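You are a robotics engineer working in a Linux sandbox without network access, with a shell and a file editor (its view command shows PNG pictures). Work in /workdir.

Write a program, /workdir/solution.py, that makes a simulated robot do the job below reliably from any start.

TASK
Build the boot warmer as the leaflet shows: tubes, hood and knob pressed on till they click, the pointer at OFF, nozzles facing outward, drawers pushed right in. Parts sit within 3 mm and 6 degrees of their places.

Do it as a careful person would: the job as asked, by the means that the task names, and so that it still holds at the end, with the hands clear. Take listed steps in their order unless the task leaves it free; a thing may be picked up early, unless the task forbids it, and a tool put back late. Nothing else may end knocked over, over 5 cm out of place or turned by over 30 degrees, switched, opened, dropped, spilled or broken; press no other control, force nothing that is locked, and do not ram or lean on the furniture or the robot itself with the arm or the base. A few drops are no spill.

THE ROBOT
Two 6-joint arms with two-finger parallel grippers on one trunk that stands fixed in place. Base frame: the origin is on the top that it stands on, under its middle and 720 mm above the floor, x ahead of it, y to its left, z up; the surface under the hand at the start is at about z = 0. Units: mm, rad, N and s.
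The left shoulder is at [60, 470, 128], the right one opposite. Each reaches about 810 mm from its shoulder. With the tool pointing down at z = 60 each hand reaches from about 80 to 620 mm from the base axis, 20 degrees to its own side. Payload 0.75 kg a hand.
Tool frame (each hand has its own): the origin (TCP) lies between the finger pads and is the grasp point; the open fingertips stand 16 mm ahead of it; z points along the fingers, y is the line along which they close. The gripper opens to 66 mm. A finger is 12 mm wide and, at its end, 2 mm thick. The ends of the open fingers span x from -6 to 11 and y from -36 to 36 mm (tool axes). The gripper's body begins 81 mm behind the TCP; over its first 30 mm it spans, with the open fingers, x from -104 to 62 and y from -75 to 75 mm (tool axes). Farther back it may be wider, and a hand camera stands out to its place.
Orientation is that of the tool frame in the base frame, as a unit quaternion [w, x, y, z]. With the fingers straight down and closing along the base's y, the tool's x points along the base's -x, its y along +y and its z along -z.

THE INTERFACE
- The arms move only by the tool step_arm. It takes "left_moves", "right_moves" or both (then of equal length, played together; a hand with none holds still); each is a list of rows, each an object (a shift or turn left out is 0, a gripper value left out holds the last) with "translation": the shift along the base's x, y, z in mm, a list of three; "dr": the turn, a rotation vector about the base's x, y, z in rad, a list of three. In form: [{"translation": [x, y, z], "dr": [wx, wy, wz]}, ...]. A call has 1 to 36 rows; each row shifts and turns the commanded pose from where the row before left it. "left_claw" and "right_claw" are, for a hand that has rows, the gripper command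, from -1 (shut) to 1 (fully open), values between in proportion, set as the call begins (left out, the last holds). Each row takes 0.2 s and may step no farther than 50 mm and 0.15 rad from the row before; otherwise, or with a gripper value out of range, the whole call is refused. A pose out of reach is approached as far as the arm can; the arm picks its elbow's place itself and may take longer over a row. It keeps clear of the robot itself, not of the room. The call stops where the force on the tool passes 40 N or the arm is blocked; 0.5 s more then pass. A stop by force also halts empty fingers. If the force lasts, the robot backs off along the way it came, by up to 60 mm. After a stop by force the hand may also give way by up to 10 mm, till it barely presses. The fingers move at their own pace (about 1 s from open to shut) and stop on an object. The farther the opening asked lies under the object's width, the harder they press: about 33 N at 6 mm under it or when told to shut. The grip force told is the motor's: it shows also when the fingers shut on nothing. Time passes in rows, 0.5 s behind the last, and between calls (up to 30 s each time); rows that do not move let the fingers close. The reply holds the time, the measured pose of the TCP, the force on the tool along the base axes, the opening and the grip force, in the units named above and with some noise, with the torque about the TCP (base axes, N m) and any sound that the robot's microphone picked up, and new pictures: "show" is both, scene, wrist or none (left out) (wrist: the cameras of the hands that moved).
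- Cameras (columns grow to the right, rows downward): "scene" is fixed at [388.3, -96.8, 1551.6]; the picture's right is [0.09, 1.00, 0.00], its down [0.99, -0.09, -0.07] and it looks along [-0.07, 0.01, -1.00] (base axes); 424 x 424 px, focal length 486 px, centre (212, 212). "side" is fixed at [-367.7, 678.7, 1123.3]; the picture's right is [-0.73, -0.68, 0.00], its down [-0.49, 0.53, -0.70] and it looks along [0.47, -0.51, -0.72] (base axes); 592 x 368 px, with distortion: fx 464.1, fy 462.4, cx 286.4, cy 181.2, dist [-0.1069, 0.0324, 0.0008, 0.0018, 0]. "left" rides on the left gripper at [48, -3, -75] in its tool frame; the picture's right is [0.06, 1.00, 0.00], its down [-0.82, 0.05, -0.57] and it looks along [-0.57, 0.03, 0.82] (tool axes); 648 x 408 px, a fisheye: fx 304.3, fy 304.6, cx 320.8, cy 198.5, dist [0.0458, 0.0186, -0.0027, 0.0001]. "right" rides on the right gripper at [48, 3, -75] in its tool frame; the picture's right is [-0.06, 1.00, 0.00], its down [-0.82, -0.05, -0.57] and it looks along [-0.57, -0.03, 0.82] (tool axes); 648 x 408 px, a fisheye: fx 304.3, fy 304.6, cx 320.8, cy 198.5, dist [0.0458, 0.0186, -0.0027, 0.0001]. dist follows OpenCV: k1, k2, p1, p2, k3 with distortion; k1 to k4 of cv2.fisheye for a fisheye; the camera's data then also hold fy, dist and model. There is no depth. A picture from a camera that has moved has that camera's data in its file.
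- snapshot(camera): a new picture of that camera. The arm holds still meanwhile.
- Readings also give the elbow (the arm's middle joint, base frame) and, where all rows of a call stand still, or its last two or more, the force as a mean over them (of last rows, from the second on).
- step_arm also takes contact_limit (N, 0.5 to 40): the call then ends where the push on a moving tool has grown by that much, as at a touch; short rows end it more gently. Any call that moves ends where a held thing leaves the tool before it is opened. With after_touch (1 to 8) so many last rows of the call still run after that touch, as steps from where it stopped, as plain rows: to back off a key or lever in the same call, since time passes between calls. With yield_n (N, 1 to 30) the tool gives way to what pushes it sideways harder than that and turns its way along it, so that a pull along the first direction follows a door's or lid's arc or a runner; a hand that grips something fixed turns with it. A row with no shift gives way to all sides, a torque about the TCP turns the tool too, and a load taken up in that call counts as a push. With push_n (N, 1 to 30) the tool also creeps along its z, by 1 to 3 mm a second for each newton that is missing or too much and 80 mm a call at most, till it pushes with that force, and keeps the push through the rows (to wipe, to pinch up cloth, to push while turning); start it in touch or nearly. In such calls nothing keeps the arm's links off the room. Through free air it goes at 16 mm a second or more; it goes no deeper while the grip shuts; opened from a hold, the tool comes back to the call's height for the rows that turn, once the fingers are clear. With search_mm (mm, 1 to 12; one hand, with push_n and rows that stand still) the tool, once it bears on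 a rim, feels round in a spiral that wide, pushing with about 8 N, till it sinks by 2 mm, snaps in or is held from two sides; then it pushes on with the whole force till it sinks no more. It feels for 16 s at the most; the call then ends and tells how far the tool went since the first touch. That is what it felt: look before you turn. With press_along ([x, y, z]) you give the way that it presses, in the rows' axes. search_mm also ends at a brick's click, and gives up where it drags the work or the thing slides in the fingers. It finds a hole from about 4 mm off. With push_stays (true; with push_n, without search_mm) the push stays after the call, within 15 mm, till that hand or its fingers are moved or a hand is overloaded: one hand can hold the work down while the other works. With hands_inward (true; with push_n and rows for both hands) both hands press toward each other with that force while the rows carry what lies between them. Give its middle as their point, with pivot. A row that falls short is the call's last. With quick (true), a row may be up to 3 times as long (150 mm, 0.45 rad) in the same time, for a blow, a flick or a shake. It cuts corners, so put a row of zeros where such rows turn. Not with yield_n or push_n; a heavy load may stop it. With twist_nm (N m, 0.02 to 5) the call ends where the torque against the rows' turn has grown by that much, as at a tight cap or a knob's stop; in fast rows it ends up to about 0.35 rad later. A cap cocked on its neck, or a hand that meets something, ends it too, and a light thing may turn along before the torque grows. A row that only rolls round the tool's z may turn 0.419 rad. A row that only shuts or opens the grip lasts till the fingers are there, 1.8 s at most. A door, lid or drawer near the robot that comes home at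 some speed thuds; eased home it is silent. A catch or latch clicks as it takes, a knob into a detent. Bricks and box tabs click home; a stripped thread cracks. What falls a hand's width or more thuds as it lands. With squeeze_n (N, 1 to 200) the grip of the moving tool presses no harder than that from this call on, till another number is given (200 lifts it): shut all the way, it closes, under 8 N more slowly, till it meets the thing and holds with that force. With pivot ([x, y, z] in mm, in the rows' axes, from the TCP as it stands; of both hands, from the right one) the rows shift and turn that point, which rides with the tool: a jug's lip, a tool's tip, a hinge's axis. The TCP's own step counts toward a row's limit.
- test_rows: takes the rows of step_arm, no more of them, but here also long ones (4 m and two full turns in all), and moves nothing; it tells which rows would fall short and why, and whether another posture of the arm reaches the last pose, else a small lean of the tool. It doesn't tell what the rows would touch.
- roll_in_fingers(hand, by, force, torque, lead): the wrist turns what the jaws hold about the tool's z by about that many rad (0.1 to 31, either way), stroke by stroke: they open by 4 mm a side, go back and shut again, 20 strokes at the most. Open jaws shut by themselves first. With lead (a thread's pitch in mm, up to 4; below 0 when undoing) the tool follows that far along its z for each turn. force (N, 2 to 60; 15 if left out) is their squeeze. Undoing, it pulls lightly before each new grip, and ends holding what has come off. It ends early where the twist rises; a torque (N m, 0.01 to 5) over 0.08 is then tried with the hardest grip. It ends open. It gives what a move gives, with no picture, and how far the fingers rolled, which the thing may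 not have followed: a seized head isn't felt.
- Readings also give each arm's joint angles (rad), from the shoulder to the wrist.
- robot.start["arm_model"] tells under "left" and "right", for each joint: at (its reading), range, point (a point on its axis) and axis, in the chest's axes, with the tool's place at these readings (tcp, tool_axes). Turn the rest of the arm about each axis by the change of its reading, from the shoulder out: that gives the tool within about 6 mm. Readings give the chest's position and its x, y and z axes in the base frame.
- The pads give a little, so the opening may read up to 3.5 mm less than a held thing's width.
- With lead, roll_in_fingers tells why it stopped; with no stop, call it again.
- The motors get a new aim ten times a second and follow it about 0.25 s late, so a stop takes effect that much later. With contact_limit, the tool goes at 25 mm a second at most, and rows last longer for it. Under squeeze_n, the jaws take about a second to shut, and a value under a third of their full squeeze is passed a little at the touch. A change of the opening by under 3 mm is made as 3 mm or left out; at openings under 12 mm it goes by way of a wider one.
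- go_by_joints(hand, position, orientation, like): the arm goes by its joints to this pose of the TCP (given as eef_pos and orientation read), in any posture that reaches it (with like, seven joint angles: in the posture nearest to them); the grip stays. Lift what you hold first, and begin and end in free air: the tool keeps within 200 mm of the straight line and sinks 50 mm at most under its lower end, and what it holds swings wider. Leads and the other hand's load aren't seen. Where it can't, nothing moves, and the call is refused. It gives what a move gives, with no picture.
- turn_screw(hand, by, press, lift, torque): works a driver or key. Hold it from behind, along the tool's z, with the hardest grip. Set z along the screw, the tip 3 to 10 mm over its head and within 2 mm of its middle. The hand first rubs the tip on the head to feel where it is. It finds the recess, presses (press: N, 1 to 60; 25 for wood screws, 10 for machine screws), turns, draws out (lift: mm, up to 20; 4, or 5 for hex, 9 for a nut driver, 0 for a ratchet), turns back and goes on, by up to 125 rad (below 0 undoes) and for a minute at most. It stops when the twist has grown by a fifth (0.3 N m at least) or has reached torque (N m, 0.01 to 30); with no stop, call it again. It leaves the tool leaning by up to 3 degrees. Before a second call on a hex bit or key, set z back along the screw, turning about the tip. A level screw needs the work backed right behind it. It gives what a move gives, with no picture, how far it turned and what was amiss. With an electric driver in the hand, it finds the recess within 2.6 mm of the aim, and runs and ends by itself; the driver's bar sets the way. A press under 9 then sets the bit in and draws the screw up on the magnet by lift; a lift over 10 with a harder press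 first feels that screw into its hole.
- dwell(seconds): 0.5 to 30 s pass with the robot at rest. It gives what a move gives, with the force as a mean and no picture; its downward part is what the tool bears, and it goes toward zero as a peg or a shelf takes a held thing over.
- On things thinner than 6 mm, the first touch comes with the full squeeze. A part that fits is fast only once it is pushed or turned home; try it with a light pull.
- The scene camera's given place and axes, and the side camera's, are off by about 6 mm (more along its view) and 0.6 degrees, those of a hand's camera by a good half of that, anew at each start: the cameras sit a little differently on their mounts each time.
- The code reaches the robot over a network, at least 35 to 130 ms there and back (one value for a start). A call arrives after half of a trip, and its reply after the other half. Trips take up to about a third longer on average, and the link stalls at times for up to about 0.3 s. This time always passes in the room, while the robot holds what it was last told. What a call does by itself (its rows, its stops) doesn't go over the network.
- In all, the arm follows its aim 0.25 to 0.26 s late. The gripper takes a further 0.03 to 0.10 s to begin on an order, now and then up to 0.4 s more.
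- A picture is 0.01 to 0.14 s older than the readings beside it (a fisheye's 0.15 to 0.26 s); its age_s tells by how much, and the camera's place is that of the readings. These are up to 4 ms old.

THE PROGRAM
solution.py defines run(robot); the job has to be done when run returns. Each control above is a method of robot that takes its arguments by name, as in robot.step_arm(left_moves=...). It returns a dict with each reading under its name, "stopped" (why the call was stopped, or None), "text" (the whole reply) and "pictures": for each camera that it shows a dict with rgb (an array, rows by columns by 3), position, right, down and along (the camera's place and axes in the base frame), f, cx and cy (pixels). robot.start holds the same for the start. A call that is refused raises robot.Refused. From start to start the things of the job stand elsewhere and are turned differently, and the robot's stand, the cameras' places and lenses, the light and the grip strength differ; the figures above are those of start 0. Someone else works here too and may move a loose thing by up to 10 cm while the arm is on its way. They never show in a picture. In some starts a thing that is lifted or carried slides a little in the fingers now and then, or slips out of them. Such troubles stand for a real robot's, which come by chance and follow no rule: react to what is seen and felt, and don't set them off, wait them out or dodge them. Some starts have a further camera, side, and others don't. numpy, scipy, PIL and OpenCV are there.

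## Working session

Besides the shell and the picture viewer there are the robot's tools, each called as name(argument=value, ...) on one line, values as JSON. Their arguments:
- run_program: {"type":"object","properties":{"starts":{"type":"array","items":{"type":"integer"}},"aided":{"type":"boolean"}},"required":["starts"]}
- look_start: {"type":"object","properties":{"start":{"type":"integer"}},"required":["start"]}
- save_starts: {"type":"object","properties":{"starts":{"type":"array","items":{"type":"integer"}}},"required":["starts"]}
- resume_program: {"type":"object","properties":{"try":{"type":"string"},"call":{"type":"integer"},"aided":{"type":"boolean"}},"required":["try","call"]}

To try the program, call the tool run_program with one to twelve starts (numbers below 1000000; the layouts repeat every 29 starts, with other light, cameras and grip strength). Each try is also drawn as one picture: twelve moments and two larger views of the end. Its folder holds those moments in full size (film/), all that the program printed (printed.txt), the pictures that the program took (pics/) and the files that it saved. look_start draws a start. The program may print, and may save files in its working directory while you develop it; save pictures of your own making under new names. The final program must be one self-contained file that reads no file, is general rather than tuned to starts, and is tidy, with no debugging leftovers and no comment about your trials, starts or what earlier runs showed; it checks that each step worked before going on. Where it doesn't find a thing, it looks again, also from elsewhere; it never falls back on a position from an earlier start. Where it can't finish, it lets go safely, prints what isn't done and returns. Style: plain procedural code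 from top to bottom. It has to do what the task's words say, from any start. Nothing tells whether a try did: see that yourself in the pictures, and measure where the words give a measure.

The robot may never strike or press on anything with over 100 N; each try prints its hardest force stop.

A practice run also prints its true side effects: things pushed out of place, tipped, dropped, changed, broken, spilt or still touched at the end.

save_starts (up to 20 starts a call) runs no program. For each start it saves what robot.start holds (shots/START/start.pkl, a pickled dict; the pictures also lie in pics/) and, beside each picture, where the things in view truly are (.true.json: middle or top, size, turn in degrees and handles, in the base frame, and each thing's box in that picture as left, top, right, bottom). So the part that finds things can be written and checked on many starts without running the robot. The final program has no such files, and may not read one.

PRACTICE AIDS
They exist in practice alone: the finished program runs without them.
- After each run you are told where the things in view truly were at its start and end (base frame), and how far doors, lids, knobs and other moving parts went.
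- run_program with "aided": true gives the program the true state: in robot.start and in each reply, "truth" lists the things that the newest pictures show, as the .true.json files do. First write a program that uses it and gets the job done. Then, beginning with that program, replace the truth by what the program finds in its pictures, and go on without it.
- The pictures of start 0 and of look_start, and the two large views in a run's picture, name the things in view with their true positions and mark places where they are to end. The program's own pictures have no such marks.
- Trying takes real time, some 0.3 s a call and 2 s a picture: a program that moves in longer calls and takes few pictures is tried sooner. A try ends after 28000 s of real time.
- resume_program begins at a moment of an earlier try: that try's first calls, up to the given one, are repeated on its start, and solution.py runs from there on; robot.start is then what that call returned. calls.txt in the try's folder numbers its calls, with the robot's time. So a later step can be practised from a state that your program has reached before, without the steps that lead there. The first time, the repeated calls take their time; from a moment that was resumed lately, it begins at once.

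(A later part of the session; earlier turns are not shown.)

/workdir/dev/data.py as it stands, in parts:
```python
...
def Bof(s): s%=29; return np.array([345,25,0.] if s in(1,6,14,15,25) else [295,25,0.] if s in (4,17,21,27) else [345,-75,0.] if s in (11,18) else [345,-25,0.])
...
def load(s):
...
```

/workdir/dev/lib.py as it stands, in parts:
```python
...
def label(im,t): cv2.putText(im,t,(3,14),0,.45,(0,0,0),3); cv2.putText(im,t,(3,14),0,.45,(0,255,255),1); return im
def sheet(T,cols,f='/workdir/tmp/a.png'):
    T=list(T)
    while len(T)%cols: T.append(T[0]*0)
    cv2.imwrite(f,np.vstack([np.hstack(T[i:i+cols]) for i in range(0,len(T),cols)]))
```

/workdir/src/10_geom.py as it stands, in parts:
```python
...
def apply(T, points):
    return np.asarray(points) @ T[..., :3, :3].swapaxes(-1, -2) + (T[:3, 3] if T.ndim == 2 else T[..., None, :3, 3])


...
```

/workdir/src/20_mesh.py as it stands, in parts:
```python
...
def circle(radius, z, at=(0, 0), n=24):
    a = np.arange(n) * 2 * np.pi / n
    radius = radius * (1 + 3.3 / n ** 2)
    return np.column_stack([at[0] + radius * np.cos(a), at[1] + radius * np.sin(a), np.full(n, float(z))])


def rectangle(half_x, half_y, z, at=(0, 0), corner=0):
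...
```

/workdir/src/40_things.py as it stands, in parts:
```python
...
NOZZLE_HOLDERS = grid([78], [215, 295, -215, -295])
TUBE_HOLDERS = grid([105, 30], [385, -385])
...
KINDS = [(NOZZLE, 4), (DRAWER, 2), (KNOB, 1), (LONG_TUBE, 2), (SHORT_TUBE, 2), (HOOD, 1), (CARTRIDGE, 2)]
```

```bash
cd /workdir; cat src/60_calibrate.py src/70_plan.py
```

```text
# ---------------------------------------------------------------- looking

def park(work, arm):
    rest = rest_posture(arm, np.clip(arm.q[5], -1.5, 1.5))
    if np.abs(arm.q - rest)[:3].max() > 0.15:
        travel(work, arm, rest)


def pose_view(arm, view):
    """Works out from the joints' readings where the camera and the fingers were when the picture was taken."""
    view.tool = tool_pose(arm, view.q)
    view.camera = view.tool @ arm.mount
    view.covers = [(FINGERS[side], view.tool @ pose(side * view.opening / 2 * Y)) for side in (1, -1)]
    return view


def look(arm, reply):
    view = make_view(reply["pictures"][arm.hand], None)
    view.q, view.opening = arm.q, arm.opening
    return pose_view(arm, view)


def viewpoints(work, arm, spots, count, distances):
    """Postures from which the hand's camera sees the spots from many sides, in the order in which to visit them."""
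    dice, n = work.dice, 2500
    tilts = about(2, dice.uniform(-np.pi, np.pi, n)) @ about(1, np.pi - dice.uniform(0, 0.95, n))
    cameras = tilts @ about(2, dice.uniform(-np.pi, np.pi, n)) @ about(0, -0.2)
    cameras[:, :3, 3] = spots[dice.integers(len(spots), size=n)] - tilts[:, :3, 2] * dice.uniform(*distances, (n, 1))
    tools = cameras @ invert(arm.mount)
    qs = solve(arm, tools)
    qs = qs[(strain(qs) < 0.4) & (tools[:, 2, 2] < -0.45) & (tools[:, 2, 3] > work.unseen_height + 30)][:250]
    fixed, loose = gaps(work, arm, qs, arm.opening, part_cloud(work))
    qs = qs[np.minimum(fixed, loose.min(1)) > 25]
    cameras = tool_pose(arm, qs) @ arm.mount
    lines = spots - cameras[:, None, :3, 3]
    column, row = np.moveaxis(project(arm.lens, lines @ cameras[:, :3, :3]) - [arm.lens["cx"], arm.lens["cy"]], -1, 0)
    seen = (np.abs(column) < 270) & (row > -170) & (row < np.where(np.abs(column) < 70, 100, 20))
    worth = seen * ramp(norm(lines), 1.5 * distances[1], 0.8 * distances[1])
    lines, chosen, fresh = unit(lines), [], np.ones(len(qs))
    for _ in range(min(count, len(qs))):
        best = (worth.sum(1) * (0.4 + fresh) * (fresh > 0)).argmax()
        worth *= 1 - seen[best] * (0.45 + 0.5 * ramp(norm(lines - lines[best]), 0.7, 0.15))
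        fresh = np.minimum(fresh, norm(qs - qs[best]) / 2)
        chosen.append(qs[best])
    ordered = [arm.q]
    while chosen:
        ordered.append(chosen.pop(norm(np.array(chosen) - ordered[-1]).argmin()))
    return ordered[1:]


def tour(work, arm, spots, count, distances=(250, 380)):
    """Takes pictures of the spots from up to count places, and yields them one by one."""
    park(work, work.arms[OTHER[arm.hand]])
    for q in viewpoints(work, arm, spots, count, distances):
        try:
            yield look(arm, travel(work, arm, q, picture=True))
        except NoWay:
            continue


# ---------------------------------------------------------------- finding the board and calibrating the arms

def landmarks():
    """Pairs of points on the base and the board; the first of each pair looks bluer and brighter than the second."""
    def rim(half_x, half_y, z, n):
        corners = rectangle(half_x, half_y, z)
        return np.concatenate([np.linspace(a, b, n + 2)[1:-1] for a, b in zip(corners, np.roll(corners, 1, 0))])

    pairs = [[circle(radius, BASE_TOP, at, 8) for radius in (16.7, other)] for at in SOCKETS for other in (9, 24)]
    pairs += [[rim(80 + side, 130 + side, BASE_TOP, 6) for side in (width, -width)] for width in (4, 11)]
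    pairs += [[rim(145 + side, 420 + side, BOARD_TOP, 8) for side in (width, -width)] for width in (5, 14)]
    return np.concatenate(pairs, 1)


def match_landmarks(view, pivot, turns, shifts):
    """Tries the board turned about pivot and shifted along its axes; gives the pose that matches best, and how well."""
    image = np.log(cv2.GaussianBlur(view.colour[..., 2], (0, 0), 1.2) + 0.05)
    points, best = apply(invert(pivot), landmarks().reshape(-1, 3)).astype(np.float32), np.eye(4)
    for scale in (1, 0.35, 0.15):
        axes = [np.arange(-reach, reach + 1e-6, step) * scale for reach, step in (*turns, *shifts)]
        tries = grid(*[axis if scale == 1 else axis[np.sort(np.argsort(np.abs(axis))[:7])] for axis in axes])
        moves = about(0, tries[:, 0]) @ about(1, tries[:, 1]) @ about(2, tries[:, 2])
        moves[:, :3, 3] = tries[:, 3:]
        moves, scores = best @ moves, []
        for some in np.array_split((invert(view.camera) @ pivot @ moves).astype(np.float32), len(moves) // 500 + 1):
            bright, dim = np.split(sample(image, project(view.lens, apply(some, points))), 2, 1)
            scores.append(np.clip(bright - dim, -0.15, 0.4).mean(1))
        best = moves[np.concatenate(scores).argmax()]
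    return pivot @ best @ invert(pivot), np.concatenate(scores).max()


def find_board(robot):
    """The board's pose in the robot's frame, roughly, from the fixed cameras."""
    for camera in ("scene", "side" if "side" in robot.start["pictures"] else "scene", "scene"):
        picture = robot.snapshot(camera=camera)["pictures"][camera]
        view = make_view(picture, invert(pose(350 * X)) @ given_camera(picture))
        T, match = match_landmarks(view, np.eye(4), [(0, 1), (0, 1), (0.45, 0.03)], [(200, 8), (240, 8), (0, 1)])
        if match > 0.14:
            return pose(350 * X) @ T
    raise Trouble("the work board is not to be seen")


def sight_fixture(view, roughly):
    """Measures from the board and the base where the camera was; roughly tells that it is known only to some degrees."""
    T = np.eye(4)
    if roughly:
        T = match_landmarks(view, view.camera, [(0.21, 0.015), (0.21, 0.015), (0.16, 0.04)], [(0, 1), (0, 1), (30, 15)])[0]
    found = fit(FIXTURE, T, [view], [0.03] * 3 + [20] * 3, (8, 6, 4, 2.5, 1.5), pivot=view.camera, spacing=5)
    doubt = 9 * invert(found.firmness + 1e-6 * np.eye(6)) + np.diag(np.square([0.002] * 3 + [0.5] * 3))
    return Record(q=view.q, camera=invert(found.T) @ view.camera, met=found.met, weight=np.linalg.cholesky(invert(doubt)).T)


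def adjust(arm, sightings):
    """Finds the joints' offsets, the camera's seat and the arm's stand that explain the sightings best."""
    spread = np.r_[[0.02] * 3, [0.06] * 3, [0.007] * 3, [3] * 3, 0.01, 0.01, 0.025, 25, 25, 10]
    qs = np.array([sighting.q for sighting in sightings])

    def misses(x):
        x = x * spread
        arm.offsets, arm.mount, arm.stand = x[:6], arm.given_mount @ twist(x[6:12]), arm.given_stand @ twist(x[12:])
        cameras = invert(tool_pose(arm, qs) @ arm.mount)
        return np.array([s.weight @ untwist(camera @ s.camera) for s, camera in zip(sightings, cameras)])

    x, trust = np.zeros(18), np.ones(len(sightings))
    for scale in (100, 30, 10, 5, 4, 3, 3):
        miss = misses(x)
        slopes = np.array([((misses(x + 0.01 * d) - miss) * trust[:, None]).ravel() for d in np.eye(18)]) * 100
        x -= np.linalg.solve(slopes @ slopes.T + np.eye(18), slopes @ (miss * trust[:, None]).ravel() + x)
        trust = 1 / np.sqrt(1 + (norm(misses(x)) / scale) ** 2)
    return norm(misses(x))


def bench_spots(work, low, high):
    """Points of a grid on the free part of the bench."""
    spots = grid(np.arange(low[0], high[0], 30), np.arange(low[1], high[1], 30), [20.0])
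    return spots[(room_gap(work, spots) > 0) & (np.abs(spots[:, 1]) < BENCH_END) & (support_gap(work, spots) > -10)]


def calibrate(work, arm):
    """Looks at the base and then all over the arm's half of the bench; returns the pictures."""
    sightings, views = [], []
    for attempt in range(3):
        for view in tour(work, arm, grid([-60, 0, 60], [-110, 0, 110], [BASE_TOP]), 6, (230, 330)):
            sighting = max(sight_fixture(view, True), sight_fixture(view, False), key=lambda sighting: sighting.met)
            views.append(view)
            if sighting.met > 0.4:
                sightings.append(sighting)
                misses = adjust(arm, sightings)
        if len(sightings) >= 4 and (misses < 6).sum() >= 4:
            break
    else:
        raise Trouble(f"the {arm.hand} arm could not be calibrated")
    ends = sorted([-20 * SIDE[arm.hand], BENCH_END * SIDE[arm.hand]])
    for view in tour(work, arm, bench_spots(work, [-330, ends[0]], [LEAFLET_FOOT, ends[1]]), 10):
        sighting = sight_fixture(view, False)
        views.append(view)
        if sighting.met > 0.4:
            sightings.append(sighting)
            adjust(arm, sightings)
    return [pose_view(arm, view) for view in views]


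def set_up(robot):
    """Parks the arms, finds the board and returns the record of all that is known about the work."""
    work = Record(robot=robot, arms={}, parts=[], board=np.eye(4), base=np.eye(4), unseen_height=175, dice=np.random.default_rng(0))
    for hand in SIDE:
        picture = robot.start["pictures"][hand]
        mount = invert(read_tool(robot.start, hand)) @ given_camera(picture)
        work.arms[hand] = Record(hand=hand, offsets=np.zeros(6), mount=mount, given_mount=mount, lead=np.zeros(6), held=None,
                                 lens=make_view(picture, None).lens)
    take_readings(work, robot.start)
    for arm in work.arms.values():
        rest = rest_posture(arm, 0)
        if steer(work, arm, [np.r_[arm.q[0], rest[1:]], rest], opening=66)["stopped"]:
            raise Trouble(f"the {arm.hand} arm is blocked")
    to_board = invert(find_board(robot))
    work.mast = to_board[:3, 3]
    for arm in work.arms.values():
        arm.stand = arm.given_stand = to_board @ shoulder_of(arm.hand)
    return work


# ---------------------------------------------------------------- choosing grips

def stance(arm, kind, T, out):
    """The ways of an arm to hold a part at the pose T, which it leaves or reaches by the shift out.

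    Their costs count only the postures until check_stance has added what stands in the way.
    """
    tools = T @ kind.alike[:, None] @ kind.grips
    qs = solve(arm, np.array([tools, tools @ pose(-30 * Z), tools @ pose(-60 * Z), pose(out / 2) @ tools, pose(out) @ tools]))
    cost = strain(qs).max(0) + 0.3 * (1 + tools[..., 2, 2])
    cost[(np.abs(qs - qs[0]).max((0, 3)) > 0.8) | (tools[..., 2, 2] > 0.2)] = np.inf
    return Record(arm=arm, T=T, out=out, tools=tools, qs=qs, cost=cost, openings=np.zeros(cost.shape))


def check_stance(work, spot, turn, grip, width, cloud):
    """Adds to the cost of one way of holding how tight it is, and picks the fingers' opening for it."""
    def tightness(qs, opening):
        fixed, loose = gaps(work, spot.arm, qs, opening, cloud)
        if fixed.min() < 1.5 or loose[:, len(FINGER_POINTS):].min() < 0:
            return np.inf
        return ramp(fixed.min(), 7, 0) ** 2 + 2 * ramp(loose.min(), 12, 2) ** 2 + 0.1 * (loose < 2.5).sum(1).max()

    qs = spot.qs[:, turn, grip]
    cost, opening = tightness(qs[[0, 3, 4]], width), 66
    if cost < np.inf:
        extra, opening = min((tightness(qs[:3], min(width + more, 66)) + price, min(width + more, 66))
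                             for more, price in ((22, 0), (13, 0.4)))
        cost = max(cost, extra)
    spot.cost[turn, grip] += cost
    spot.openings[turn, grip] = opening


def cheapest(work, part, plans):
    """The cheapest of some plans, with its legs' grips; a plan is a price and a list of pairs of stances."""
    def best_grip(leg):
        total = part.kind.costs + leg[0].cost.min(0) + leg[1].cost.min(0)
        return total.argmin(), total.min()

    cloud = part_cloud(work, [part])
    bounds = [0.0] * len(plans)
    while plans and min(bounds) < np.inf:
        chosen = int(np.argmin(bounds))
        price, legs = plans[chosen]
        picks = [best_grip(leg) for leg in legs]
        total = price + sum(cost for _, cost in picks)
        if total > bounds[chosen]:
            bounds[chosen] = total
            continue
        ways = [(spot, spot.cost[:, grip].argmin(), grip) for leg, (grip, _) in zip(legs, picks) for spot in leg]
        unchecked = [way for way in ways if not way[0].openings[way[1:]]]
        if not unchecked:
            return Record(cost=total, arm=ways[0][0].arm, grip=ways[0][2], direct=len(legs) == 1, ends=[
                Record(spot=spot, T=spot.T @ part.kind.alike[turn], tool=spot.tools[turn, grip], opening=spot.openings[turn, grip])
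                for spot, turn, grip in ways[:2]])
        for spot, turn, grip in unchecked:
            check_stance(work, spot, turn, grip, part.kind.widths[grip], cloud)
    return None
```

```bash
cd /workdir; cat src/65_find.py; cat dev/build.sh dev/logged.py dev/e7.py dev/data.py dev/lib.py
```

```text
# ---------------------------------------------------------------- finding the parts

CELL, PALE = 4.0, ("white", "grey")


def uncovered(view, covers):
    """A mask of the pixels that neither the fingers nor these shapes cover."""
    mask = cv2.circle(np.zeros(view.colour.shape[:2], np.uint8), (int(view.lens["cx"]), int(view.lens["cy"])), 350, 1, -1)
    for model, T in [*view.covers, *covers]:
        quads = apply(invert(view.camera) @ T, model.quads)
        quads = quads[quads[..., 2].min(1) > 0]
        rims = np.linspace(quads, np.roll(quads, -1, 1), 4, endpoint=False, axis=2).reshape(-1, 16, 3)
        for rim in np.round(project(view.lens, rims)).astype(np.int32):
            cv2.fillConvexPoly(mask, rim, 0)
    return cv2.erode(mask, np.ones((7, 7)), borderValue=0)


def cue(paint, view):
    """Where a picture speaks for a part of this paint.

    Pale parts stand out from the table only by their edges; for them, the phase holds twice the heading of a level edge.
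    """
    soft = cv2.GaussianBlur(view.colour, (0, 0), 0.8)
    match = paint_match(paint, soft)
    if paint not in PALE:
        return np.dstack([match, 0 * match])
    light = np.log(soft[..., 2] + 0.15)
    tangents = np.dstack([cv2.Sobel(light, -1, 0, 1), -cv2.Sobel(light, -1, 1, 0)])
    strength = ramp(norm(tangents), 0.08, 0.45) * cv2.dilate(match, np.ones((5, 5)))
    at, field = strength > 0, np.zeros(strength.shape, np.complex64)
    pixels = np.argwhere(at)[:, ::-1]
    planes = np.cross(rays(view.lens, pixels), rays(view.lens, pixels + unit(tangents[at]))) @ view.camera[:3, :3].T
    field[at] = -strength[at] * np.exp(2j * np.arctan2(planes[:, 1], planes[:, 0]))
    return cv2.GaussianBlur(np.dstack([field.real, field.imag]), (0, 0), 1.5)


def gather_votes(paint, views, covers, low, high):
    """For each cell of a box, the mean cue of the views that see it."""
    axes = [np.arange(a, b, CELL, dtype=np.float32) for a, b in zip(low, high)]
    cells, total = grid(*axes), 0
    for view in views:
        lines = apply(invert(view.camera).astype(np.float32), cells)
        layers = (np.dstack([cue(paint, view), np.ones(view.colour.shape[:2])]) * uncovered(view, covers)[..., None]).astype(np.float32)
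        total = total + sample(layers, project(view.lens, lines)) * ramp(norm(lines), 650, 300)[:, None]
    return ((total[:, 0] + 1j * total[:, 1]) / (total[:, 2] + 0.5)).astype(np.complex64).reshape([len(axis) for axis in axes])


def turn_between(kind, a, b):
    """The least angle between two poses of a part, given the turns that leave it the same."""
    traces = np.einsum("ij,kij->k", a[:3, :3], (b @ kind.alike)[:, :3, :3])
    return np.arccos(np.clip((traces.max() - 1) / 2, -1, 1))


def resting(kind, up):
    """The pose of a part that rests on the plane z = 0 with this direction up, and its middle over the origin."""
    T = invert(frame(np.zeros(3), up, Y if abs(up[1]) < 0.9 else X))
    T[:3, 3] = -np.r_[apply(T, kind.middle)[:2], apply(T, kind.hull)[:, 2].min()]
    return T


def stencil(kind, T):
    """Points and weights that sum up the votes for a part at T: its top's edges, or its inside against its surroundings."""
    def some(values):
        return values[np.random.default_rng(0).permutation(len(values))[:60]]

    if kind.paint in PALE:
        ends = apply(T, kind.model.ends[kind.model.sharp | kind.model.printed])
        ends = ends[(ends[..., 2].min(1) > ends[..., 2].max() - 3) & (norm(ends[:, 1] - ends[:, 0]) > 10)]
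        marks = some(np.array([[*point, np.arctan2(*(b - a)[1::-1])] for a, b in ends for point in np.linspace(a, b, int(norm(b - a) / 2))]))
        return marks[:, :3], np.exp(-2j * marks[:, 3]) / len(marks)
    points, normals = apply(T, kind.points), kind.normals @ T[:3, :3].T
    within, around = some((points - 3 * normals)[normals[:, 2] > -0.3]), (points + 7 * normals)[np.abs(normals[:, 2]) < 0.8]
    around = some(around[(cKDTree(points).query(around)[0] > 6) & (around[:, 2] > 0.4 * points[:, 2].max())])
    return np.vstack([within, around]), np.r_[np.full(len(within), 1 / len(within)), np.full(len(around), -0.8 / len(around))]


def could_lie(work, kind, T, slack):
    """Whether a part at T rests on something and stays out of all else, if T may be off by slack."""
    points = apply(T, kind.points)
    support, others = support_gap(work, points), part_cloud(work).query(points, distance_upper_bound=15)[0]
    fixed = np.minimum(support, np.minimum(room_gap(work, points) + 8, BENCH_END - points[:, 1]))
    return (fixed < -slack).mean() < 0.06 and (others < 2.5).mean() < 0.15 and min(support.min(), others.min()) < slack


def guesses(work, kind, votes, low, count):
    """Resting poses of a part that match the votes, in up to count groups of one place each, the best first."""
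    places = grid(*[low[k] + CELL * np.arange(votes.shape[k]) for k in (0, 1)], [20.0])
    free = (room_gap(work, places) > -8) & (support_gap(work, places + 15 * Z) > 0)
    most = np.abs(votes[..., 3:]).max(2)
    promise = (cv2.GaussianBlur(most, (0, 0), 3) - 0.7 * cv2.GaussianBlur(most, (0, 0), 10)).ravel() * free
    likely = np.argsort(-promise)[:3500 if kind.paint in (*PALE, "dark") else 1000]
    places = (places[likely, None] * [1, 1, 0] + np.outer([0, 4, 8, 12, 20, 28], Z)).reshape(-1, 3)
    padded, found = np.pad(votes, 30), []
    strides = np.array(padded.strides) // padded.itemsize
    cells = (np.round((places - [*low, 0]) / CELL).astype(int) + 30) @ strides
    for up in kind.rests:
        rest = resting(kind, up)
        points, weights = stencil(kind, rest)
        for yaw in np.arange(0, 360, 10) * DEG:
            turned = about(2, yaw) @ rest
            if (yaw and turn_between(kind, rest, turned) < 0.15) or (yaw > 3.1 and len(kind.alike) == 2 and abs(up[2]) == 1):
                continue
            offsets = np.round(apply(about(2, yaw), points) / CELL).astype(int) @ strides
            phase = np.exp(-2j * yaw) if kind.paint in PALE else 1
            scores = ((weights * phase).astype(np.complex64) @ padded.take(cells + offsets[:, None])).real
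            scores *= 1 - 0.008 * np.maximum(places[:, 2] - 12, 0)
            for _ in range(6):
                best = scores.argmax()
                found.append(Record(score=scores[best], at=places[best], T=pose(places[best]) @ turned))
                scores[norm(places[:, :2] - places[best, :2]) < 25] = 0
    groups = []
    for guess in sorted(found, key=lambda guess: -guess.score):
        near = next((group for group in groups if norm(group[0].at[:2] - guess.at[:2]) < 35), None)
        if not near:
            if len(groups) < count and guess.score > (0.1 if kind.paint in PALE else 0.25) and could_lie(work, kind, guess.T, 9):
                groups.append([guess])
        elif len(near) < (2 if kind in TUBES else 5) and guess.score > 0.7 * near[0].score:
            if all(turn_between(kind, guess.T, other.T) > 0.7 for other in near):
                if kind not in TUBES or abs(guess.T[:3, 2] @ near[0].T[:3, 2]) < 0.8:
                    near.append(guess)
    return groups


def covers_near(work, place, but=None):
    """The base and the parts that may hide something at this place."""
    return [(BASE, work.base)] + [(part.kind.model, part.T) for part in work.parts
                                  if part is not but and norm(part.T[:2, 3] - place[:2]) < 200]


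def aim_pointer(T, views):
    """Turns a knob's pose so that its pointer lies on the white mark."""
    turns = T @ about(2, np.arange(120) * 3 * DEG)
    points, whiteness = apply(turns, grid(np.arange(3, 13), [-0.7, 0.7], [17.9])), 0
    for view in views:
        colours = sample(view.colour, project(view.lens, apply(invert(view.camera), points)))
        whiteness = whiteness + colours[..., 1].mean(1) * paint_match("red", colours).mean()
    return turns[whiteness.argmax()]


def slide_tube(kind, T, views, covers, reach, flips=(0,)):
    """Slides a tube along its axis, maybe also end for end, to where its flange and its ends meet edges."""
    shifts, tries = np.outer(np.arange(-reach, reach + 1, 1.5), Z), []
    masks = [uncovered(view, covers) for view in views]
    for flip in flips:
        start, scores = T @ pose(kind.middle, flip * X) @ pose(-kind.middle), np.zeros(len(shifts))
        for view, mask in zip(views, masks):
            line = outline(kind.model, start, Record(**{**vars(view), "covers": []}), 4)
            if len(line.points):
                pixels = project(view.lens, apply(invert(view.camera) @ start, line.points + shifts[:, None]))
                line = Record(**{key: np.concatenate([value] * len(shifts)) for key, value in vars(line).items()})
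                line.pixels = pixels.reshape(-1, 2)
                offset, clear = find_edges(view, line, 1.5)
                scores += ((clear * np.exp(-0.4 * offset ** 2) - 0.3).reshape(len(shifts), -1) * sample(mask, pixels)).sum(1)
        tries.append((scores.max(), start @ pose(shifts[scores.argmax()])))
    return max(tries, key=lambda tried: tried[0])[1]


def fit_part(kind, T, views, covers, spread, reaches):
    """Fits a part to the views, also from the poses that are easily mistaken for the one found."""
    def from_pose(start):
        return fit(kind.model, start, views, spread, reaches, pose(apply(start, kind.middle)), covers)

    found = from_pose(T)
    found = max([found, *[from_pose(found.T @ slip) for slip in kind.slips]], key=lambda found: found.met)
    found.kind, found.views = kind, len(views)
    return found


def measure(work, kind, T, views, but=None, rough=True, most=6):
    """Fits a part that lies about at T to the views that show it best."""
    middle = apply(T, kind.middle)
    covers = covers_near(work, middle, but)
    shown = [len(outline(kind.model, T, view, 12, covers[:1]).points) for view in views]
    views = [views[k] for k in np.argsort(shown)[::-1][:most] if shown[k] > 0.2 * max(shown)]
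    if rough:
        T = fit(kind.model, T, views, [0.15] * 3 + [6] * 3, (10, 7, 5, 3), pose(middle), covers, 6).T
    if kind in TUBES:
        T = slide_tube(kind, T, views, covers, *((36, (0, np.pi)) if rough else (9,)))
    if kind is KNOB and views:
        T = aim_pointer(T, views)
    if most < 6:
        return fit(kind.model, T, views, [0.05] * 3 + [2.5] * 3, (2.5, 1.5), pose(apply(T, kind.middle)), covers, 5)
    return fit_part(kind, T, views, covers, [0.05] * 3 + [2.5] * 3, (4, 2.5, 1.5))


def spot_parts(work, kinds, views, low, high):
    """Adds the parts of these kinds that the views show within a rectangle of the bench, and are not known yet."""
    for paint in dict.fromkeys(kind.paint for kind in kinds):
        alike = [kind for kind in kinds if kind.paint == paint]
        covers = [(part.kind.model, part.T) for part in work.parts] + [(BASE, work.base)] * (paint == "dark")
        votes, fits = gather_votes(paint, views, covers, [*low, 0], [*high, np.ptp(alike[0].hull, axis=0).max() + 30]), []
        for kind in alike:
            for group in guesses(work, kind, votes, low, 4):
                best = max((measure(work, kind, guess.T, views, most=4) for guess in group), key=lambda found: found.met)
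                if best.met > 0.28:
                    fits.append(measure(work, kind, best.T, views, rough=best.met < 0.55))
                    fits[-1].score = group[0].score
        for found in sorted(fits, key=lambda found: (0.3 - found.met) * len(found.kind.points)):
            DEBUG.append((found.kind, found))
            if found.met > 0.36 and found.views > 1 and could_lie(work, found.kind, found.T, 4):
                work.parts.append(Record(kind=found.kind, T=found.T, met=found.met))
cd /workdir; cat src/*.py dev/logged.py "$@" > solution.py; python3 -m py_compile solution.py


import pickle,time,traceback
np.set_printoptions(precision=1,suppress=True,linewidth=200)
OUT=[]
def say(*a):
    OUT.append(' '.join(map(str,a))); open('out.txt','a').write(OUT[-1]+'\n')
class Logged:
    def __init__(s,robot): s.robot=robot; s.start=robot.start; s.Refused=robot.Refused; s.log=[]; s.n=0; s.last=robot.start
    def __getattr__(s,name):
        def f(**k):
            r=getattr(s.robot,name)(**k); s.n+=1; r2=dict(r)
            if 'time' in r: s.last=r
            r2['pictures']={c:dict(p,rgb=None) for c,p in r.get('pictures',{}).items()}
            s.log.append((name,k,r2))
            extra=[l for l in r['text'].split('\n') if not l.startswith(('left','right','time','chest','stop','hardest','taken','scene','pictures')) and l.strip()]
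            if extra or r['stopped']: say('   #%d'%s.n,r['stopped'],str(extra)[:200])
            return r
        return f
def run(robot):
    robot=Logged(robot); res={}
    try:
        work=set_up(robot)
        for arm in work.arms.values():
            views=calibrate(work,arm); res[arm.hand]=[(v.q,v.opening) for v in views]
            say(arm.hand,len(views),'t',robot.last['time'],arm.offsets*57,arm.stand[:3,3],untwist(invert(arm.given_stand)@arm.stand)*[57,57,57,1,1,1])
        park(work,arm); robot.snapshot(camera='scene')
        res['arms']=work.arms; res['mast']=work.mast
    except Exception: say(traceback.format_exc())
    pickle.dump((res,robot.log),open('log.pkl','wb'))
exec(open('/workdir/dev/lib.py').read())
import json
BYNAME={'long':LONG_TUBE,'shor':SHORT_TUBE,'oran':NOZZLE,'blue':DRAWER,'grey':HOOD,'red ':KNOB,'whit':CARTRIDGE}
def Bof(s): s%=29; return np.array([345,25,0.] if s in(1,6,14,15,25) else [295,25,0.] if s in (4,17,21,27) else [345,-75,0.] if s in (11,18) else [345,-25,0.])
def runs():
    R={}
    for f in sorted(glob.glob('/workdir/runs/01[1-9]_start*/log.pkl')):
        d=os.path.dirname(f)
        if 'Traceback' not in open(d+'/out.txt').read(): R[int(d.split('start')[1])]=d
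    return dict(sorted(R.items()))
def load(s):
    d=runs()[s]; res,log=pickle.load(open(d+'/log.pkl','rb'))[:2]
    work=Record(arms=res['arms'],mast=res['mast'],parts=[],board=np.eye(4),base=np.eye(4),unseen_height=0,dice=np.random.default_rng(0)); V={}
    for h,arm in work.arms.items():
        V[h]=[]; files=sorted(glob.glob(f'{d}/pics/*_{h}.png'))[1:]
        for f,r in zip(files,[r for n,k,r in log if h in r['pictures']][:len(res[h])]):
            p=dict(r['pictures'][h],rgb=cv2.imread(f)[...,::-1]); arm.q=read_joints(r,h); arm.opening=r[h+'_opening']; V[h].append(look(arm,dict(pictures={h:p})))
        arm.q=rest_posture(arm,0)
    truth=[]
    for t in [t for f in glob.glob(f'/workdir/shots/{s%29}/pics/*.true.json') for t in json.load(open(f))['things']]+[t for n,k,r in log for t in r.get('truth',[])]:
        if t['name'][:4] in BYNAME and not any(norm(t['centre']-Bof(s)-u.at)<8 for u in truth): truth.append(Record(kind=BYNAME[t['name'][:4]],at=t['centre']-Bof(s),yaw=t['yaw'],tilt=t['tilt']))
    return work,V,truth
import glob,pickle,time,sys,os
for f in sorted(glob.glob('/workdir/src/*.py')): exec(compile(open(f).read(),f,'exec'))
np.set_printoptions(precision=2,suppress=True,linewidth=200)
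def draw(view,items,s=2,crop=None,at=None):
    im=np.clip(view.colour[...,::-1]**.8*220,0,255).astype(np.uint8); im=cv2.resize(im,None,fx=s,fy=s,interpolation=cv2.INTER_CUBIC)
    U=[np.zeros((0,2))]
    for m,T in items:
        l=outline(m,T,view,2); U.append(l.pixels)
        for u in l.pixels: cv2.circle(im,tuple(np.round(((u+.5)*s-.5)*16).astype(int)),9,(0,255,0),-1,cv2.LINE_AA,4)
    if crop:
        U=np.vstack(U); c=((U.min(0)+U.max(0))/2*s).astype(int) if len(U) else (np.array([324,150])*s).astype(int)
        if at is not None: c=(np.clip(project(view.lens,apply(invert(view.camera),at)),0,[647,407])*s).astype(int)
        im=cv2.copyMakeBorder(im,crop,crop,crop,crop,0)[c[1]+crop//2:c[1]+crop//2+crop,c[0]+crop//2:c[0]+crop//2+crop]
    return np.ascontiguousarray(im)
def label(im,t): cv2.putText(im,t,(3,14),0,.45,(0,0,0),3); cv2.putText(im,t,(3,14),0,.45,(0,255,255),1); return im
def sheet(T,cols,f='/workdir/tmp/a.png'):
    T=list(T)
    while len(T)%cols: T.append(T[0]*0)
    cv2.imwrite(f,np.vstack([np.hstack(T[i:i+cols]) for i in range(0,len(T),cols)]))
```

```bash
cd /workdir; cat dev/e5.py; cat tmp/d1.py; cat tmp/mock3.py; ls runs runs/012*| head -60
```

```text
import pickle,time
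np.set_printoptions(precision=1,suppress=True,linewidth=200)
class Logged:
    def __init__(s,robot): s.robot=robot; s.start=robot.start; s.Refused=robot.Refused; s.log=[]; s.n=0
    def __getattr__(s,name):
        def f(**k):
            r=getattr(s.robot,name)(**k); s.n+=1; s.log.append((name,k,r))
            extra=[l for l in r['text'].split('\n') if not l.startswith(('left','right','time','chest','stop')) and l.strip()]
            if extra or r['stopped']: say('   #%d'%s.n,r['stopped'],extra)
            return r
        return f
OUT=[]
def say(*a): OUT.append(' '.join(map(str,a)))
def look(work,arm,reply):
    tool=tool_pose(arm); view=make_view(reply['pictures'][arm.hand],tool@arm.mount)
    view.covers=[(FINGERS[s],tool@pose(s*arm.opening/2*Y)) for s in(1,-1)]; view.tool=tool; return view
def setup(robot):
    CAL=pickle.load(open('/workdir/tmp/cal.pkl','rb')); K={'long':LONG_TUBE,'shor':SHORT_TUBE,'oran':NOZZLE,'blue':DRAWER,'grey':HOOD,'red ':KNOB,'whit':CARTRIDGE}
    work=Record(robot=Logged(robot),origin=np.array([-345,25,0.]),unseen_height=0,shots=[])
    work.arms={h:Record(hand=h,stand=CAL['24',h]['stand'],offsets=CAL['24',h]['off'],mount=CAL['24',h]['mount'],lead=np.zeros(6),held=None) for h in SIDE}
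    take_readings(work,robot.start)
    work.parts=[Record(kind=K[k],T=T,seen=True) for k,T,_ in pickle.load(open('/workdir/tmp/pf.pkl','rb'))]
    work.parts.append(Record(kind=NOZZLE,T=pose([78,295,27]),seen=True))
    return work
PARK=np.array([0,-.6,1.6,0,1.7,0])
def truth(work,r,part):
    c=apply(part.T,part.kind.middle)-work.origin
    ts=[t for t in r.get('truth',[]) if part.kind.name.split()[-1] in t['name'] and part.kind.name.split()[0] in t['name']]
    if ts:
        t=min(ts,key=lambda t:norm(t['centre']-c)); return np.array(t['centre'])+work.origin,t['yaw'],t.get('tilt')
def carry(work,part,goal,out,push,search,hand):
    kind=part.kind; arm=work.arms[hand]; t0=time.time()
    plan=cheapest(work,part,[(0,[(stance(arm,kind,part.T,45*Z),stance(arm,kind,goal,out+unit(out)*22))])])
    if plan is None: say('no plan',kind.name); return
    a,b=plan.ends; G=kind.grips[plan.grip]; say('==',kind.name,'call',work.robot.n,'cost %.2f'%plan.cost,'%.1fs'%(time.time()-t0),G[:3,3],G[:3,2]*10,a.opening,b.opening,b.tool[:3,2]*10)
    views=[look(work,arm,travel(work,arm,solve(arm,a.tool@pose(-60*Z)),a.opening,picture=True))]
    views.append(look(work,arm,glide(work,arm,a.tool@pose(-28*Z),picture=True)))
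    f=fit(kind.model,a.T,views,[.05]*3+[2]*3,pivot=pose(apply(a.T,kind.middle))); say('refit %.2f'%f.met,f.moved*[57,57,57,1,1,1]); part.T=f.T
    work.shots+=[(v,kind.name,f.T) for v in views[1:]]
    ok=settle(work,arm,f.T@G,within=(1.2,1.2,1.5)); say('settled',ok,work.robot.n,tool_pose(arm)[:3,3]-(f.T@G)[:3,3])
    r=step(work,arm,[{}]*6,0); say('shut',arm.opening,r[hand+'_grasp_force'],arm.force)
    part.in_hand=invert(tool_pose(arm))@part.T; arm.held=part
    def inhand(r):
        v=look(work,arm,r); f=fit(kind.model,v.tool@part.in_hand,[v],[.05,.12,.05,3,2,3],pivot=v.tool,reaches=(10,7,4,2.5,1.5)); part.in_hand=invert(v.tool)@f.T; part.T=f.T
        say('inhand %.2f'%f.met,f.moved*[57,57,57,1,1,1],'vs plan',untwist(part.in_hand@G)*[57,57,57,1,1,1],'open',arm.opening,'mid',apply(f.T,kind.middle),truth(work,r,part)); work.shots.append((v,kind.name,f.T)); return v
    inhand(glide(work,arm,pose(45*Z)@tool_pose(arm),picture=True))
    park(work,OTHER[hand])
    v=inhand(travel(work,arm,solve(arm,pose(b.spot.out)@b.T@invert(part.in_hand)),picture=True))
    f=fit(FIXTURE,np.eye(4),[v],[.003]*3+[1]*3,pivot=goal,covers=[(kind.model,part.T)]+[(p.kind.model,p.T) for p in work.parts if p is not part]); say('fixture %.2f'%f.met,f.moved*[57,57,57,1,1,1])
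    aim=f.T@b.T; u=unit(out); tip=apply(part.in_hand,kind.hull[np.argsort(apply(goal,kind.hull)@u)[:24]].mean(0)*(abs(u@goal[:3,:3])>.5))
    def rel(): return untwist(tool_pose(arm)@part.in_hand@invert(aim))[:3]*57,apply(tool_pose(arm),tip)-apply(aim@invert(part.in_hand),tip)
    n=work.robot.n; ok=settle(work,arm,pose(out+u*5)@aim@invert(part.in_hand),tip,.6+abs(u)*2.5); say('entry',ok,work.robot.n-n,*rel(),arm.force)
    D=norm(out); at=lambda d:pose(u*d)@aim@invert(part.in_hand)
    if kind is DRAWER:
        for d in (D+2,D-1,D-4,D-8,D-15,D-30,D-45,10,3,0,-2):
            r=glide(work,arm,at(d),pace=.15,picture=True); c=truth(work,r,part); B=[t['centre'] for t in r['truth'] if 'base' in t['name']]; say('in %.0f'%d,*rel(),arm.force,c,B)
    else:
        r=glide(work,arm,at(D-7),pace=.12); say('down',*rel(),arm.force)
        if rel()[1]@u>D-3:
            r=step(work,arm,[{}]*3,push_n=8,press_along=(-u).tolist(),search_mm=search); say('searched',*rel(),arm.force,'t',r['time'])
        for k in range(5):
            d0=rel()[1]@u; r=glide(work,arm,at(max(d0-7,-6)),pace=.15); say('down',*rel(),arm.force)
            if d0-rel()[1]@u<2: break
        for F in (12,25):
            r=step(work,arm,[{}]*8,push_n=F,press_along=(-u).tolist(),show='wrist'); say('pushed',F,*rel(),arm.force,'t',r['time'],truth(work,r,part))
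        inhand(r)
    part.T=tool_pose(arm)@part.in_hand
    step(work,arm,[{}]*4,b.opening); arm.held=None; say('opened',*rel(),arm.force)
    r=glide(work,arm,tool_pose(arm)@pose(-60*Z),picture=True); v=look(work,arm,r); f=fit(kind.model,part.T,[v],[.05]*3+[3]*3,pivot=pose(apply(part.T,kind.middle))); part.T=f.T
    say([(t['centre'],t['yaw']) for t in r['truth'] if t['size'][0]>200],'left at %.2f'%f.met,f.T[:3,3],'mid',apply(f.T,kind.middle),truth(work,r,part)); work.shots.append((v,kind.name,f.T))
def park(work,hand):
    arm=work.arms[hand]
    if abs(arm.q[:3]-PARK[:3]).max()>.1: travel(work,arm,np.r_[PARK[:5],arm.q[5]])
def run(robot):
    work=setup(robot)
    def P(kind,s,k=0): return [p for p in parts0 if p[0].kind is kind and p[1]*s>0][k][0]
    parts0=[(p,p.T[1,3]) for p in work.parts]
    try:
        park(work,'right')
        for args in JOBS(P):
            try: park(work,OTHER[args[-1]]); carry(work,*args)
            except Trouble as e: say('TROUBLE',e); step(work,work.arms[args[-1]],[{}]*4,66); work.arms[args[-1]].held=None
            open('out.txt','w').write('\n'.join(OUT))
    finally:
        open('out.txt','w').write('\n'.join(OUT)); pickle.dump((work.robot.log,[(v.colour.astype(np.float16),v.lens,v.camera,v.covers,n,T) for v,n,T in work.shots]),open('log.pkl','wb'))
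def JOBS(P):
    return [(P(CARTRIDGE,1),pose([41,0,60],Z*90*DEG),23*Z,10,4,'left'),
        (P(CARTRIDGE,-1),pose([3,0,60],Z*90*DEG),23*Z,10,4,'right'),
        (P(HOOD,1),pose([22,0,79],Z*90*DEG),26*Z,15,4,'left'),
        (P(KNOB,-1),pose([-46,0,79.5],Z*90*DEG),10*Z,15,4,'right'),
        (P(LONG_TUBE,-1),pose([43,-95,79]),16*Z,15,4,'right'),
        (P(SHORT_TUBE,-1),pose([-43,-95,79]),16*Z,15,4,'right'),
        (P(LONG_TUBE,1),pose([43,95,79]),16*Z,15,4,'left'),
        (P(NOZZLE,1,1),pose([43,95,219],Z*90*DEG),16*Z,10,4,'left'),
        (P(DRAWER,1),pose([0,108.65,17.2],Z*90*DEG),69.5*Y,15,4,'left')]
exec(open('dev/data.py').read())
SH={'nozzle':'N','drawer':'D','knob':'K','long tube':'L','short tube':'S','hood':'H','cartridge':'C'}
def err(kind,T,truth):
    c=apply(T,kind.middle); t=min([t for t in truth if t.kind is kind],key=lambda t:norm(t.at-c)); return norm(t.at-c),t
for s in map(int,sys.argv[1:]):
    work,V,truth=load(s); DEBUG=[]; t0=time.time()
    for h in SIDE:
        e=sorted([-60*SIDE[h],630*SIDE[h]]); spot_parts(work,[k for k,n in KINDS],V[h],[-340,e[0]],[230,e[1]])
    acc=[id(p.T) for p in work.parts]; E=[err(p.kind,p.T,truth)[0] for p in work.parts]
    good=[p.met for p,e in zip(work.parts,E) if e<2.5]
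    print(s,'%.0fs'%(time.time()-t0),'good',len(good),'min %.2f'%min(good),' '.join('%s%.0f/%.0f:%.0f%s%s'%(SH[k.name],f.met*100,f.score*100,err(k,f.T,truth)[0],apply(f.T,k.middle).astype(int),'' if id(f.T) in acc else '-') for k,f in DEBUG if id(f.T) in acc and (f.met<.5 or err(k,f.T,truth)[0]>=2.5)),
      'MISS',[(SH[t.kind.name],t.at) for t in truth if not any(p.kind is t.kind and norm(apply(p.T,p.kind.middle)-t.at)<12 for p in work.parts)],flush=True)
    pickle.dump([(p.kind.name,p.T) for p in work.parts],open(f'tmp/parts{s}.pkl','wb'))
import sys,pickle,os,time; sys.path.insert(0,'/workdir')
import solution as S, numpy as np
os.chdir('/workdir/tmp')
class R:
    Refused=None
    def __init__(s,st):
        s.start=pickle.load(open(f'/workdir/shots/{st}/start.pkl','rb')); s.r=dict(s.start); s.T={h:S.read_tool(s.r,h) for h in S.SIDE}
    def snapshot(s,camera): return s.start
    def step_arm(s,**k):
        s.r=dict(s.r)
        for h in S.SIDE:
            for row in k.get(h+'_moves',[]):
                T=s.T[h]; T[:3,3]+=row.get('translation',[0,0,0]); T[:3,:3]=S.rot(row.get('dr',[0,0,0]))@T[:3,:3]; s.r['time']+=.2
            q=S.joints_for(S.invert(S.shoulder_of(h))@s.T[h]).copy(); q[[0,3,5]]*=-S.SIDE[h]
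            s.r[h+'_joint angles']=list(np.insert(q,2,0)); s.r[h+'_eef_pos']=list(s.T[h][:3,3])
        return s.r
r=R(int(sys.argv[1])); w=S.set_up(r); print(r.r['time'],r.r['left_eef_pos'])
for arm in w.arms.values():
    for spots,n,d in ((S.grid([-60,0,60],[-110,0,110],[79.]),6,(230,330)),(S.bench_spots(w,[-330,min(-20*S.SIDE[arm.hand],615*S.SIDE[arm.hand])],[175,max(-20*S.SIDE[arm.hand],615*S.SIDE[arm.hand])]),10,(250,380))):
        t0=time.time()
        for v in S.tour(w,arm,spots,n,d): print(v.camera[:3,3],v.camera[:3,2],v.q,'%.0f'%r.r['time'])
        print(len(spots),time.time()-t0)
runs:
003_start5
004_start5
005_start24
005_start6
006_start24
007_start24
008_start24
009_start24
010_start24
011_start0
011_start1
011_start10
011_start11
011_start2
011_start3
011_start4
011_start5
011_start6
011_start7
011_start8
011_start9
012_start1
012_start12
012_start13
012_start14
012_start15
012_start16
012_start17
012_start18
012_start19
012_start4
012_start6
012_start7

runs/012_start1:
calls.txt
film
film.png
log.pkl
out.txt
pics
printed.txt
solution.py

runs/012_start12:
calls.txt
film
film.png
log.pkl
out.txt
pics
printed.txt
solution.py

runs/012_start13:
calls.txt
film
film.png
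log.pkl
```

View /workdir/start0/pics/000_side.png

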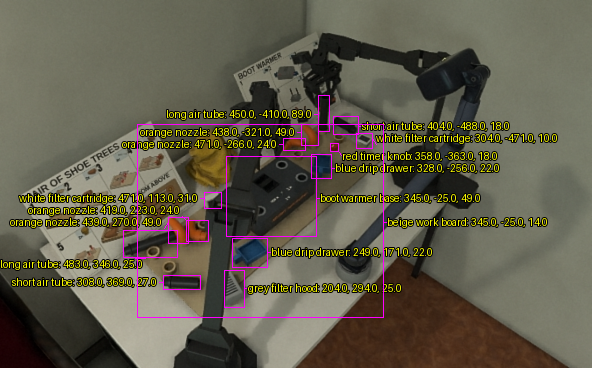

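```bash
cd /workdir; export OMP_NUM_THREADS=1 OPENBLAS_NUM_THREADS=1; cat > dev/maps.py <<'EOF'
exec(open('/workdir/dev/data.py').read())
KN={k.name:k for k,n in KINDS}
COL={'orange':(0,130,255),'blue':(220,90,0),'red':(0,0,220),'dark':(50,50,50),'grey':(150,150,150),'white':(255,255,255)}
def topmap(parts,s,sc=0.62,extra=()):
    W,H=int(1260*sc),int(620*sc); im=np.full((H,W,3),215,np.uint8)
    px=lambda P:np.round(np.c_[(630-P[:,1])*sc,(240-P[:,0])*sc]).astype(np.int32)
    cv2.fillConvexPoly(im,px(rectangle(145,420,0)),(150,190,210)); cv2.fillConvexPoly(im,px(rectangle(80,130,0,corner=15)),(90,90,90))
    for h in np.vstack([NOZZLE_HOLDERS,TUBE_HOLDERS]): cv2.polylines(im,[px(circle(16,0,h))],True,(90,130,160),3)
    B=Bof(s)
    for sd in (1,-1):
        cv2.polylines(im,[px(circle(108,0,(60-B[0],470*sd-B[1])))],True,(0,0,0),1)
    cv2.polylines(im,[px(np.array([[168,630,0],[168,-630,0]]))],True,(0,0,0),1)
    for k,T in sorted(parts,key=lambda p:apply(p[1],p[0].middle)[2]):
        Q=apply(T,k.model.quads); n=k.model.normals@T[:3,:3].T
        for i in np.argsort(Q[:,:,2].mean(1)):
            if n[i,2]>0:
                c=np.array(COL[k.paint] if k.model.paints[i]!='black' else (0,0,0))*(0.5+0.5*n[i,2]); cv2.fillConvexPoly(im,px(Q[i]),tuple(map(float,c)))
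    return label(im,str(s))
def parts_of(s): return [(KN[n],T) for n,T in pickle.load(open(f'/workdir/tmp/parts{s}.pkl','rb'))]
if __name__=='__main__':
    sheet([topmap(parts_of(int(s)),int(s)) for s in sys.argv[1:]],2)
EOF
python3 dev/maps.py 0 1 2 3 4 5 6 7 && cp tmp/a.png tmp/b.png && python3 dev/maps.py 8 9 10 11 12 13 14 15 17 19; echo ok
```

```text
ok
```

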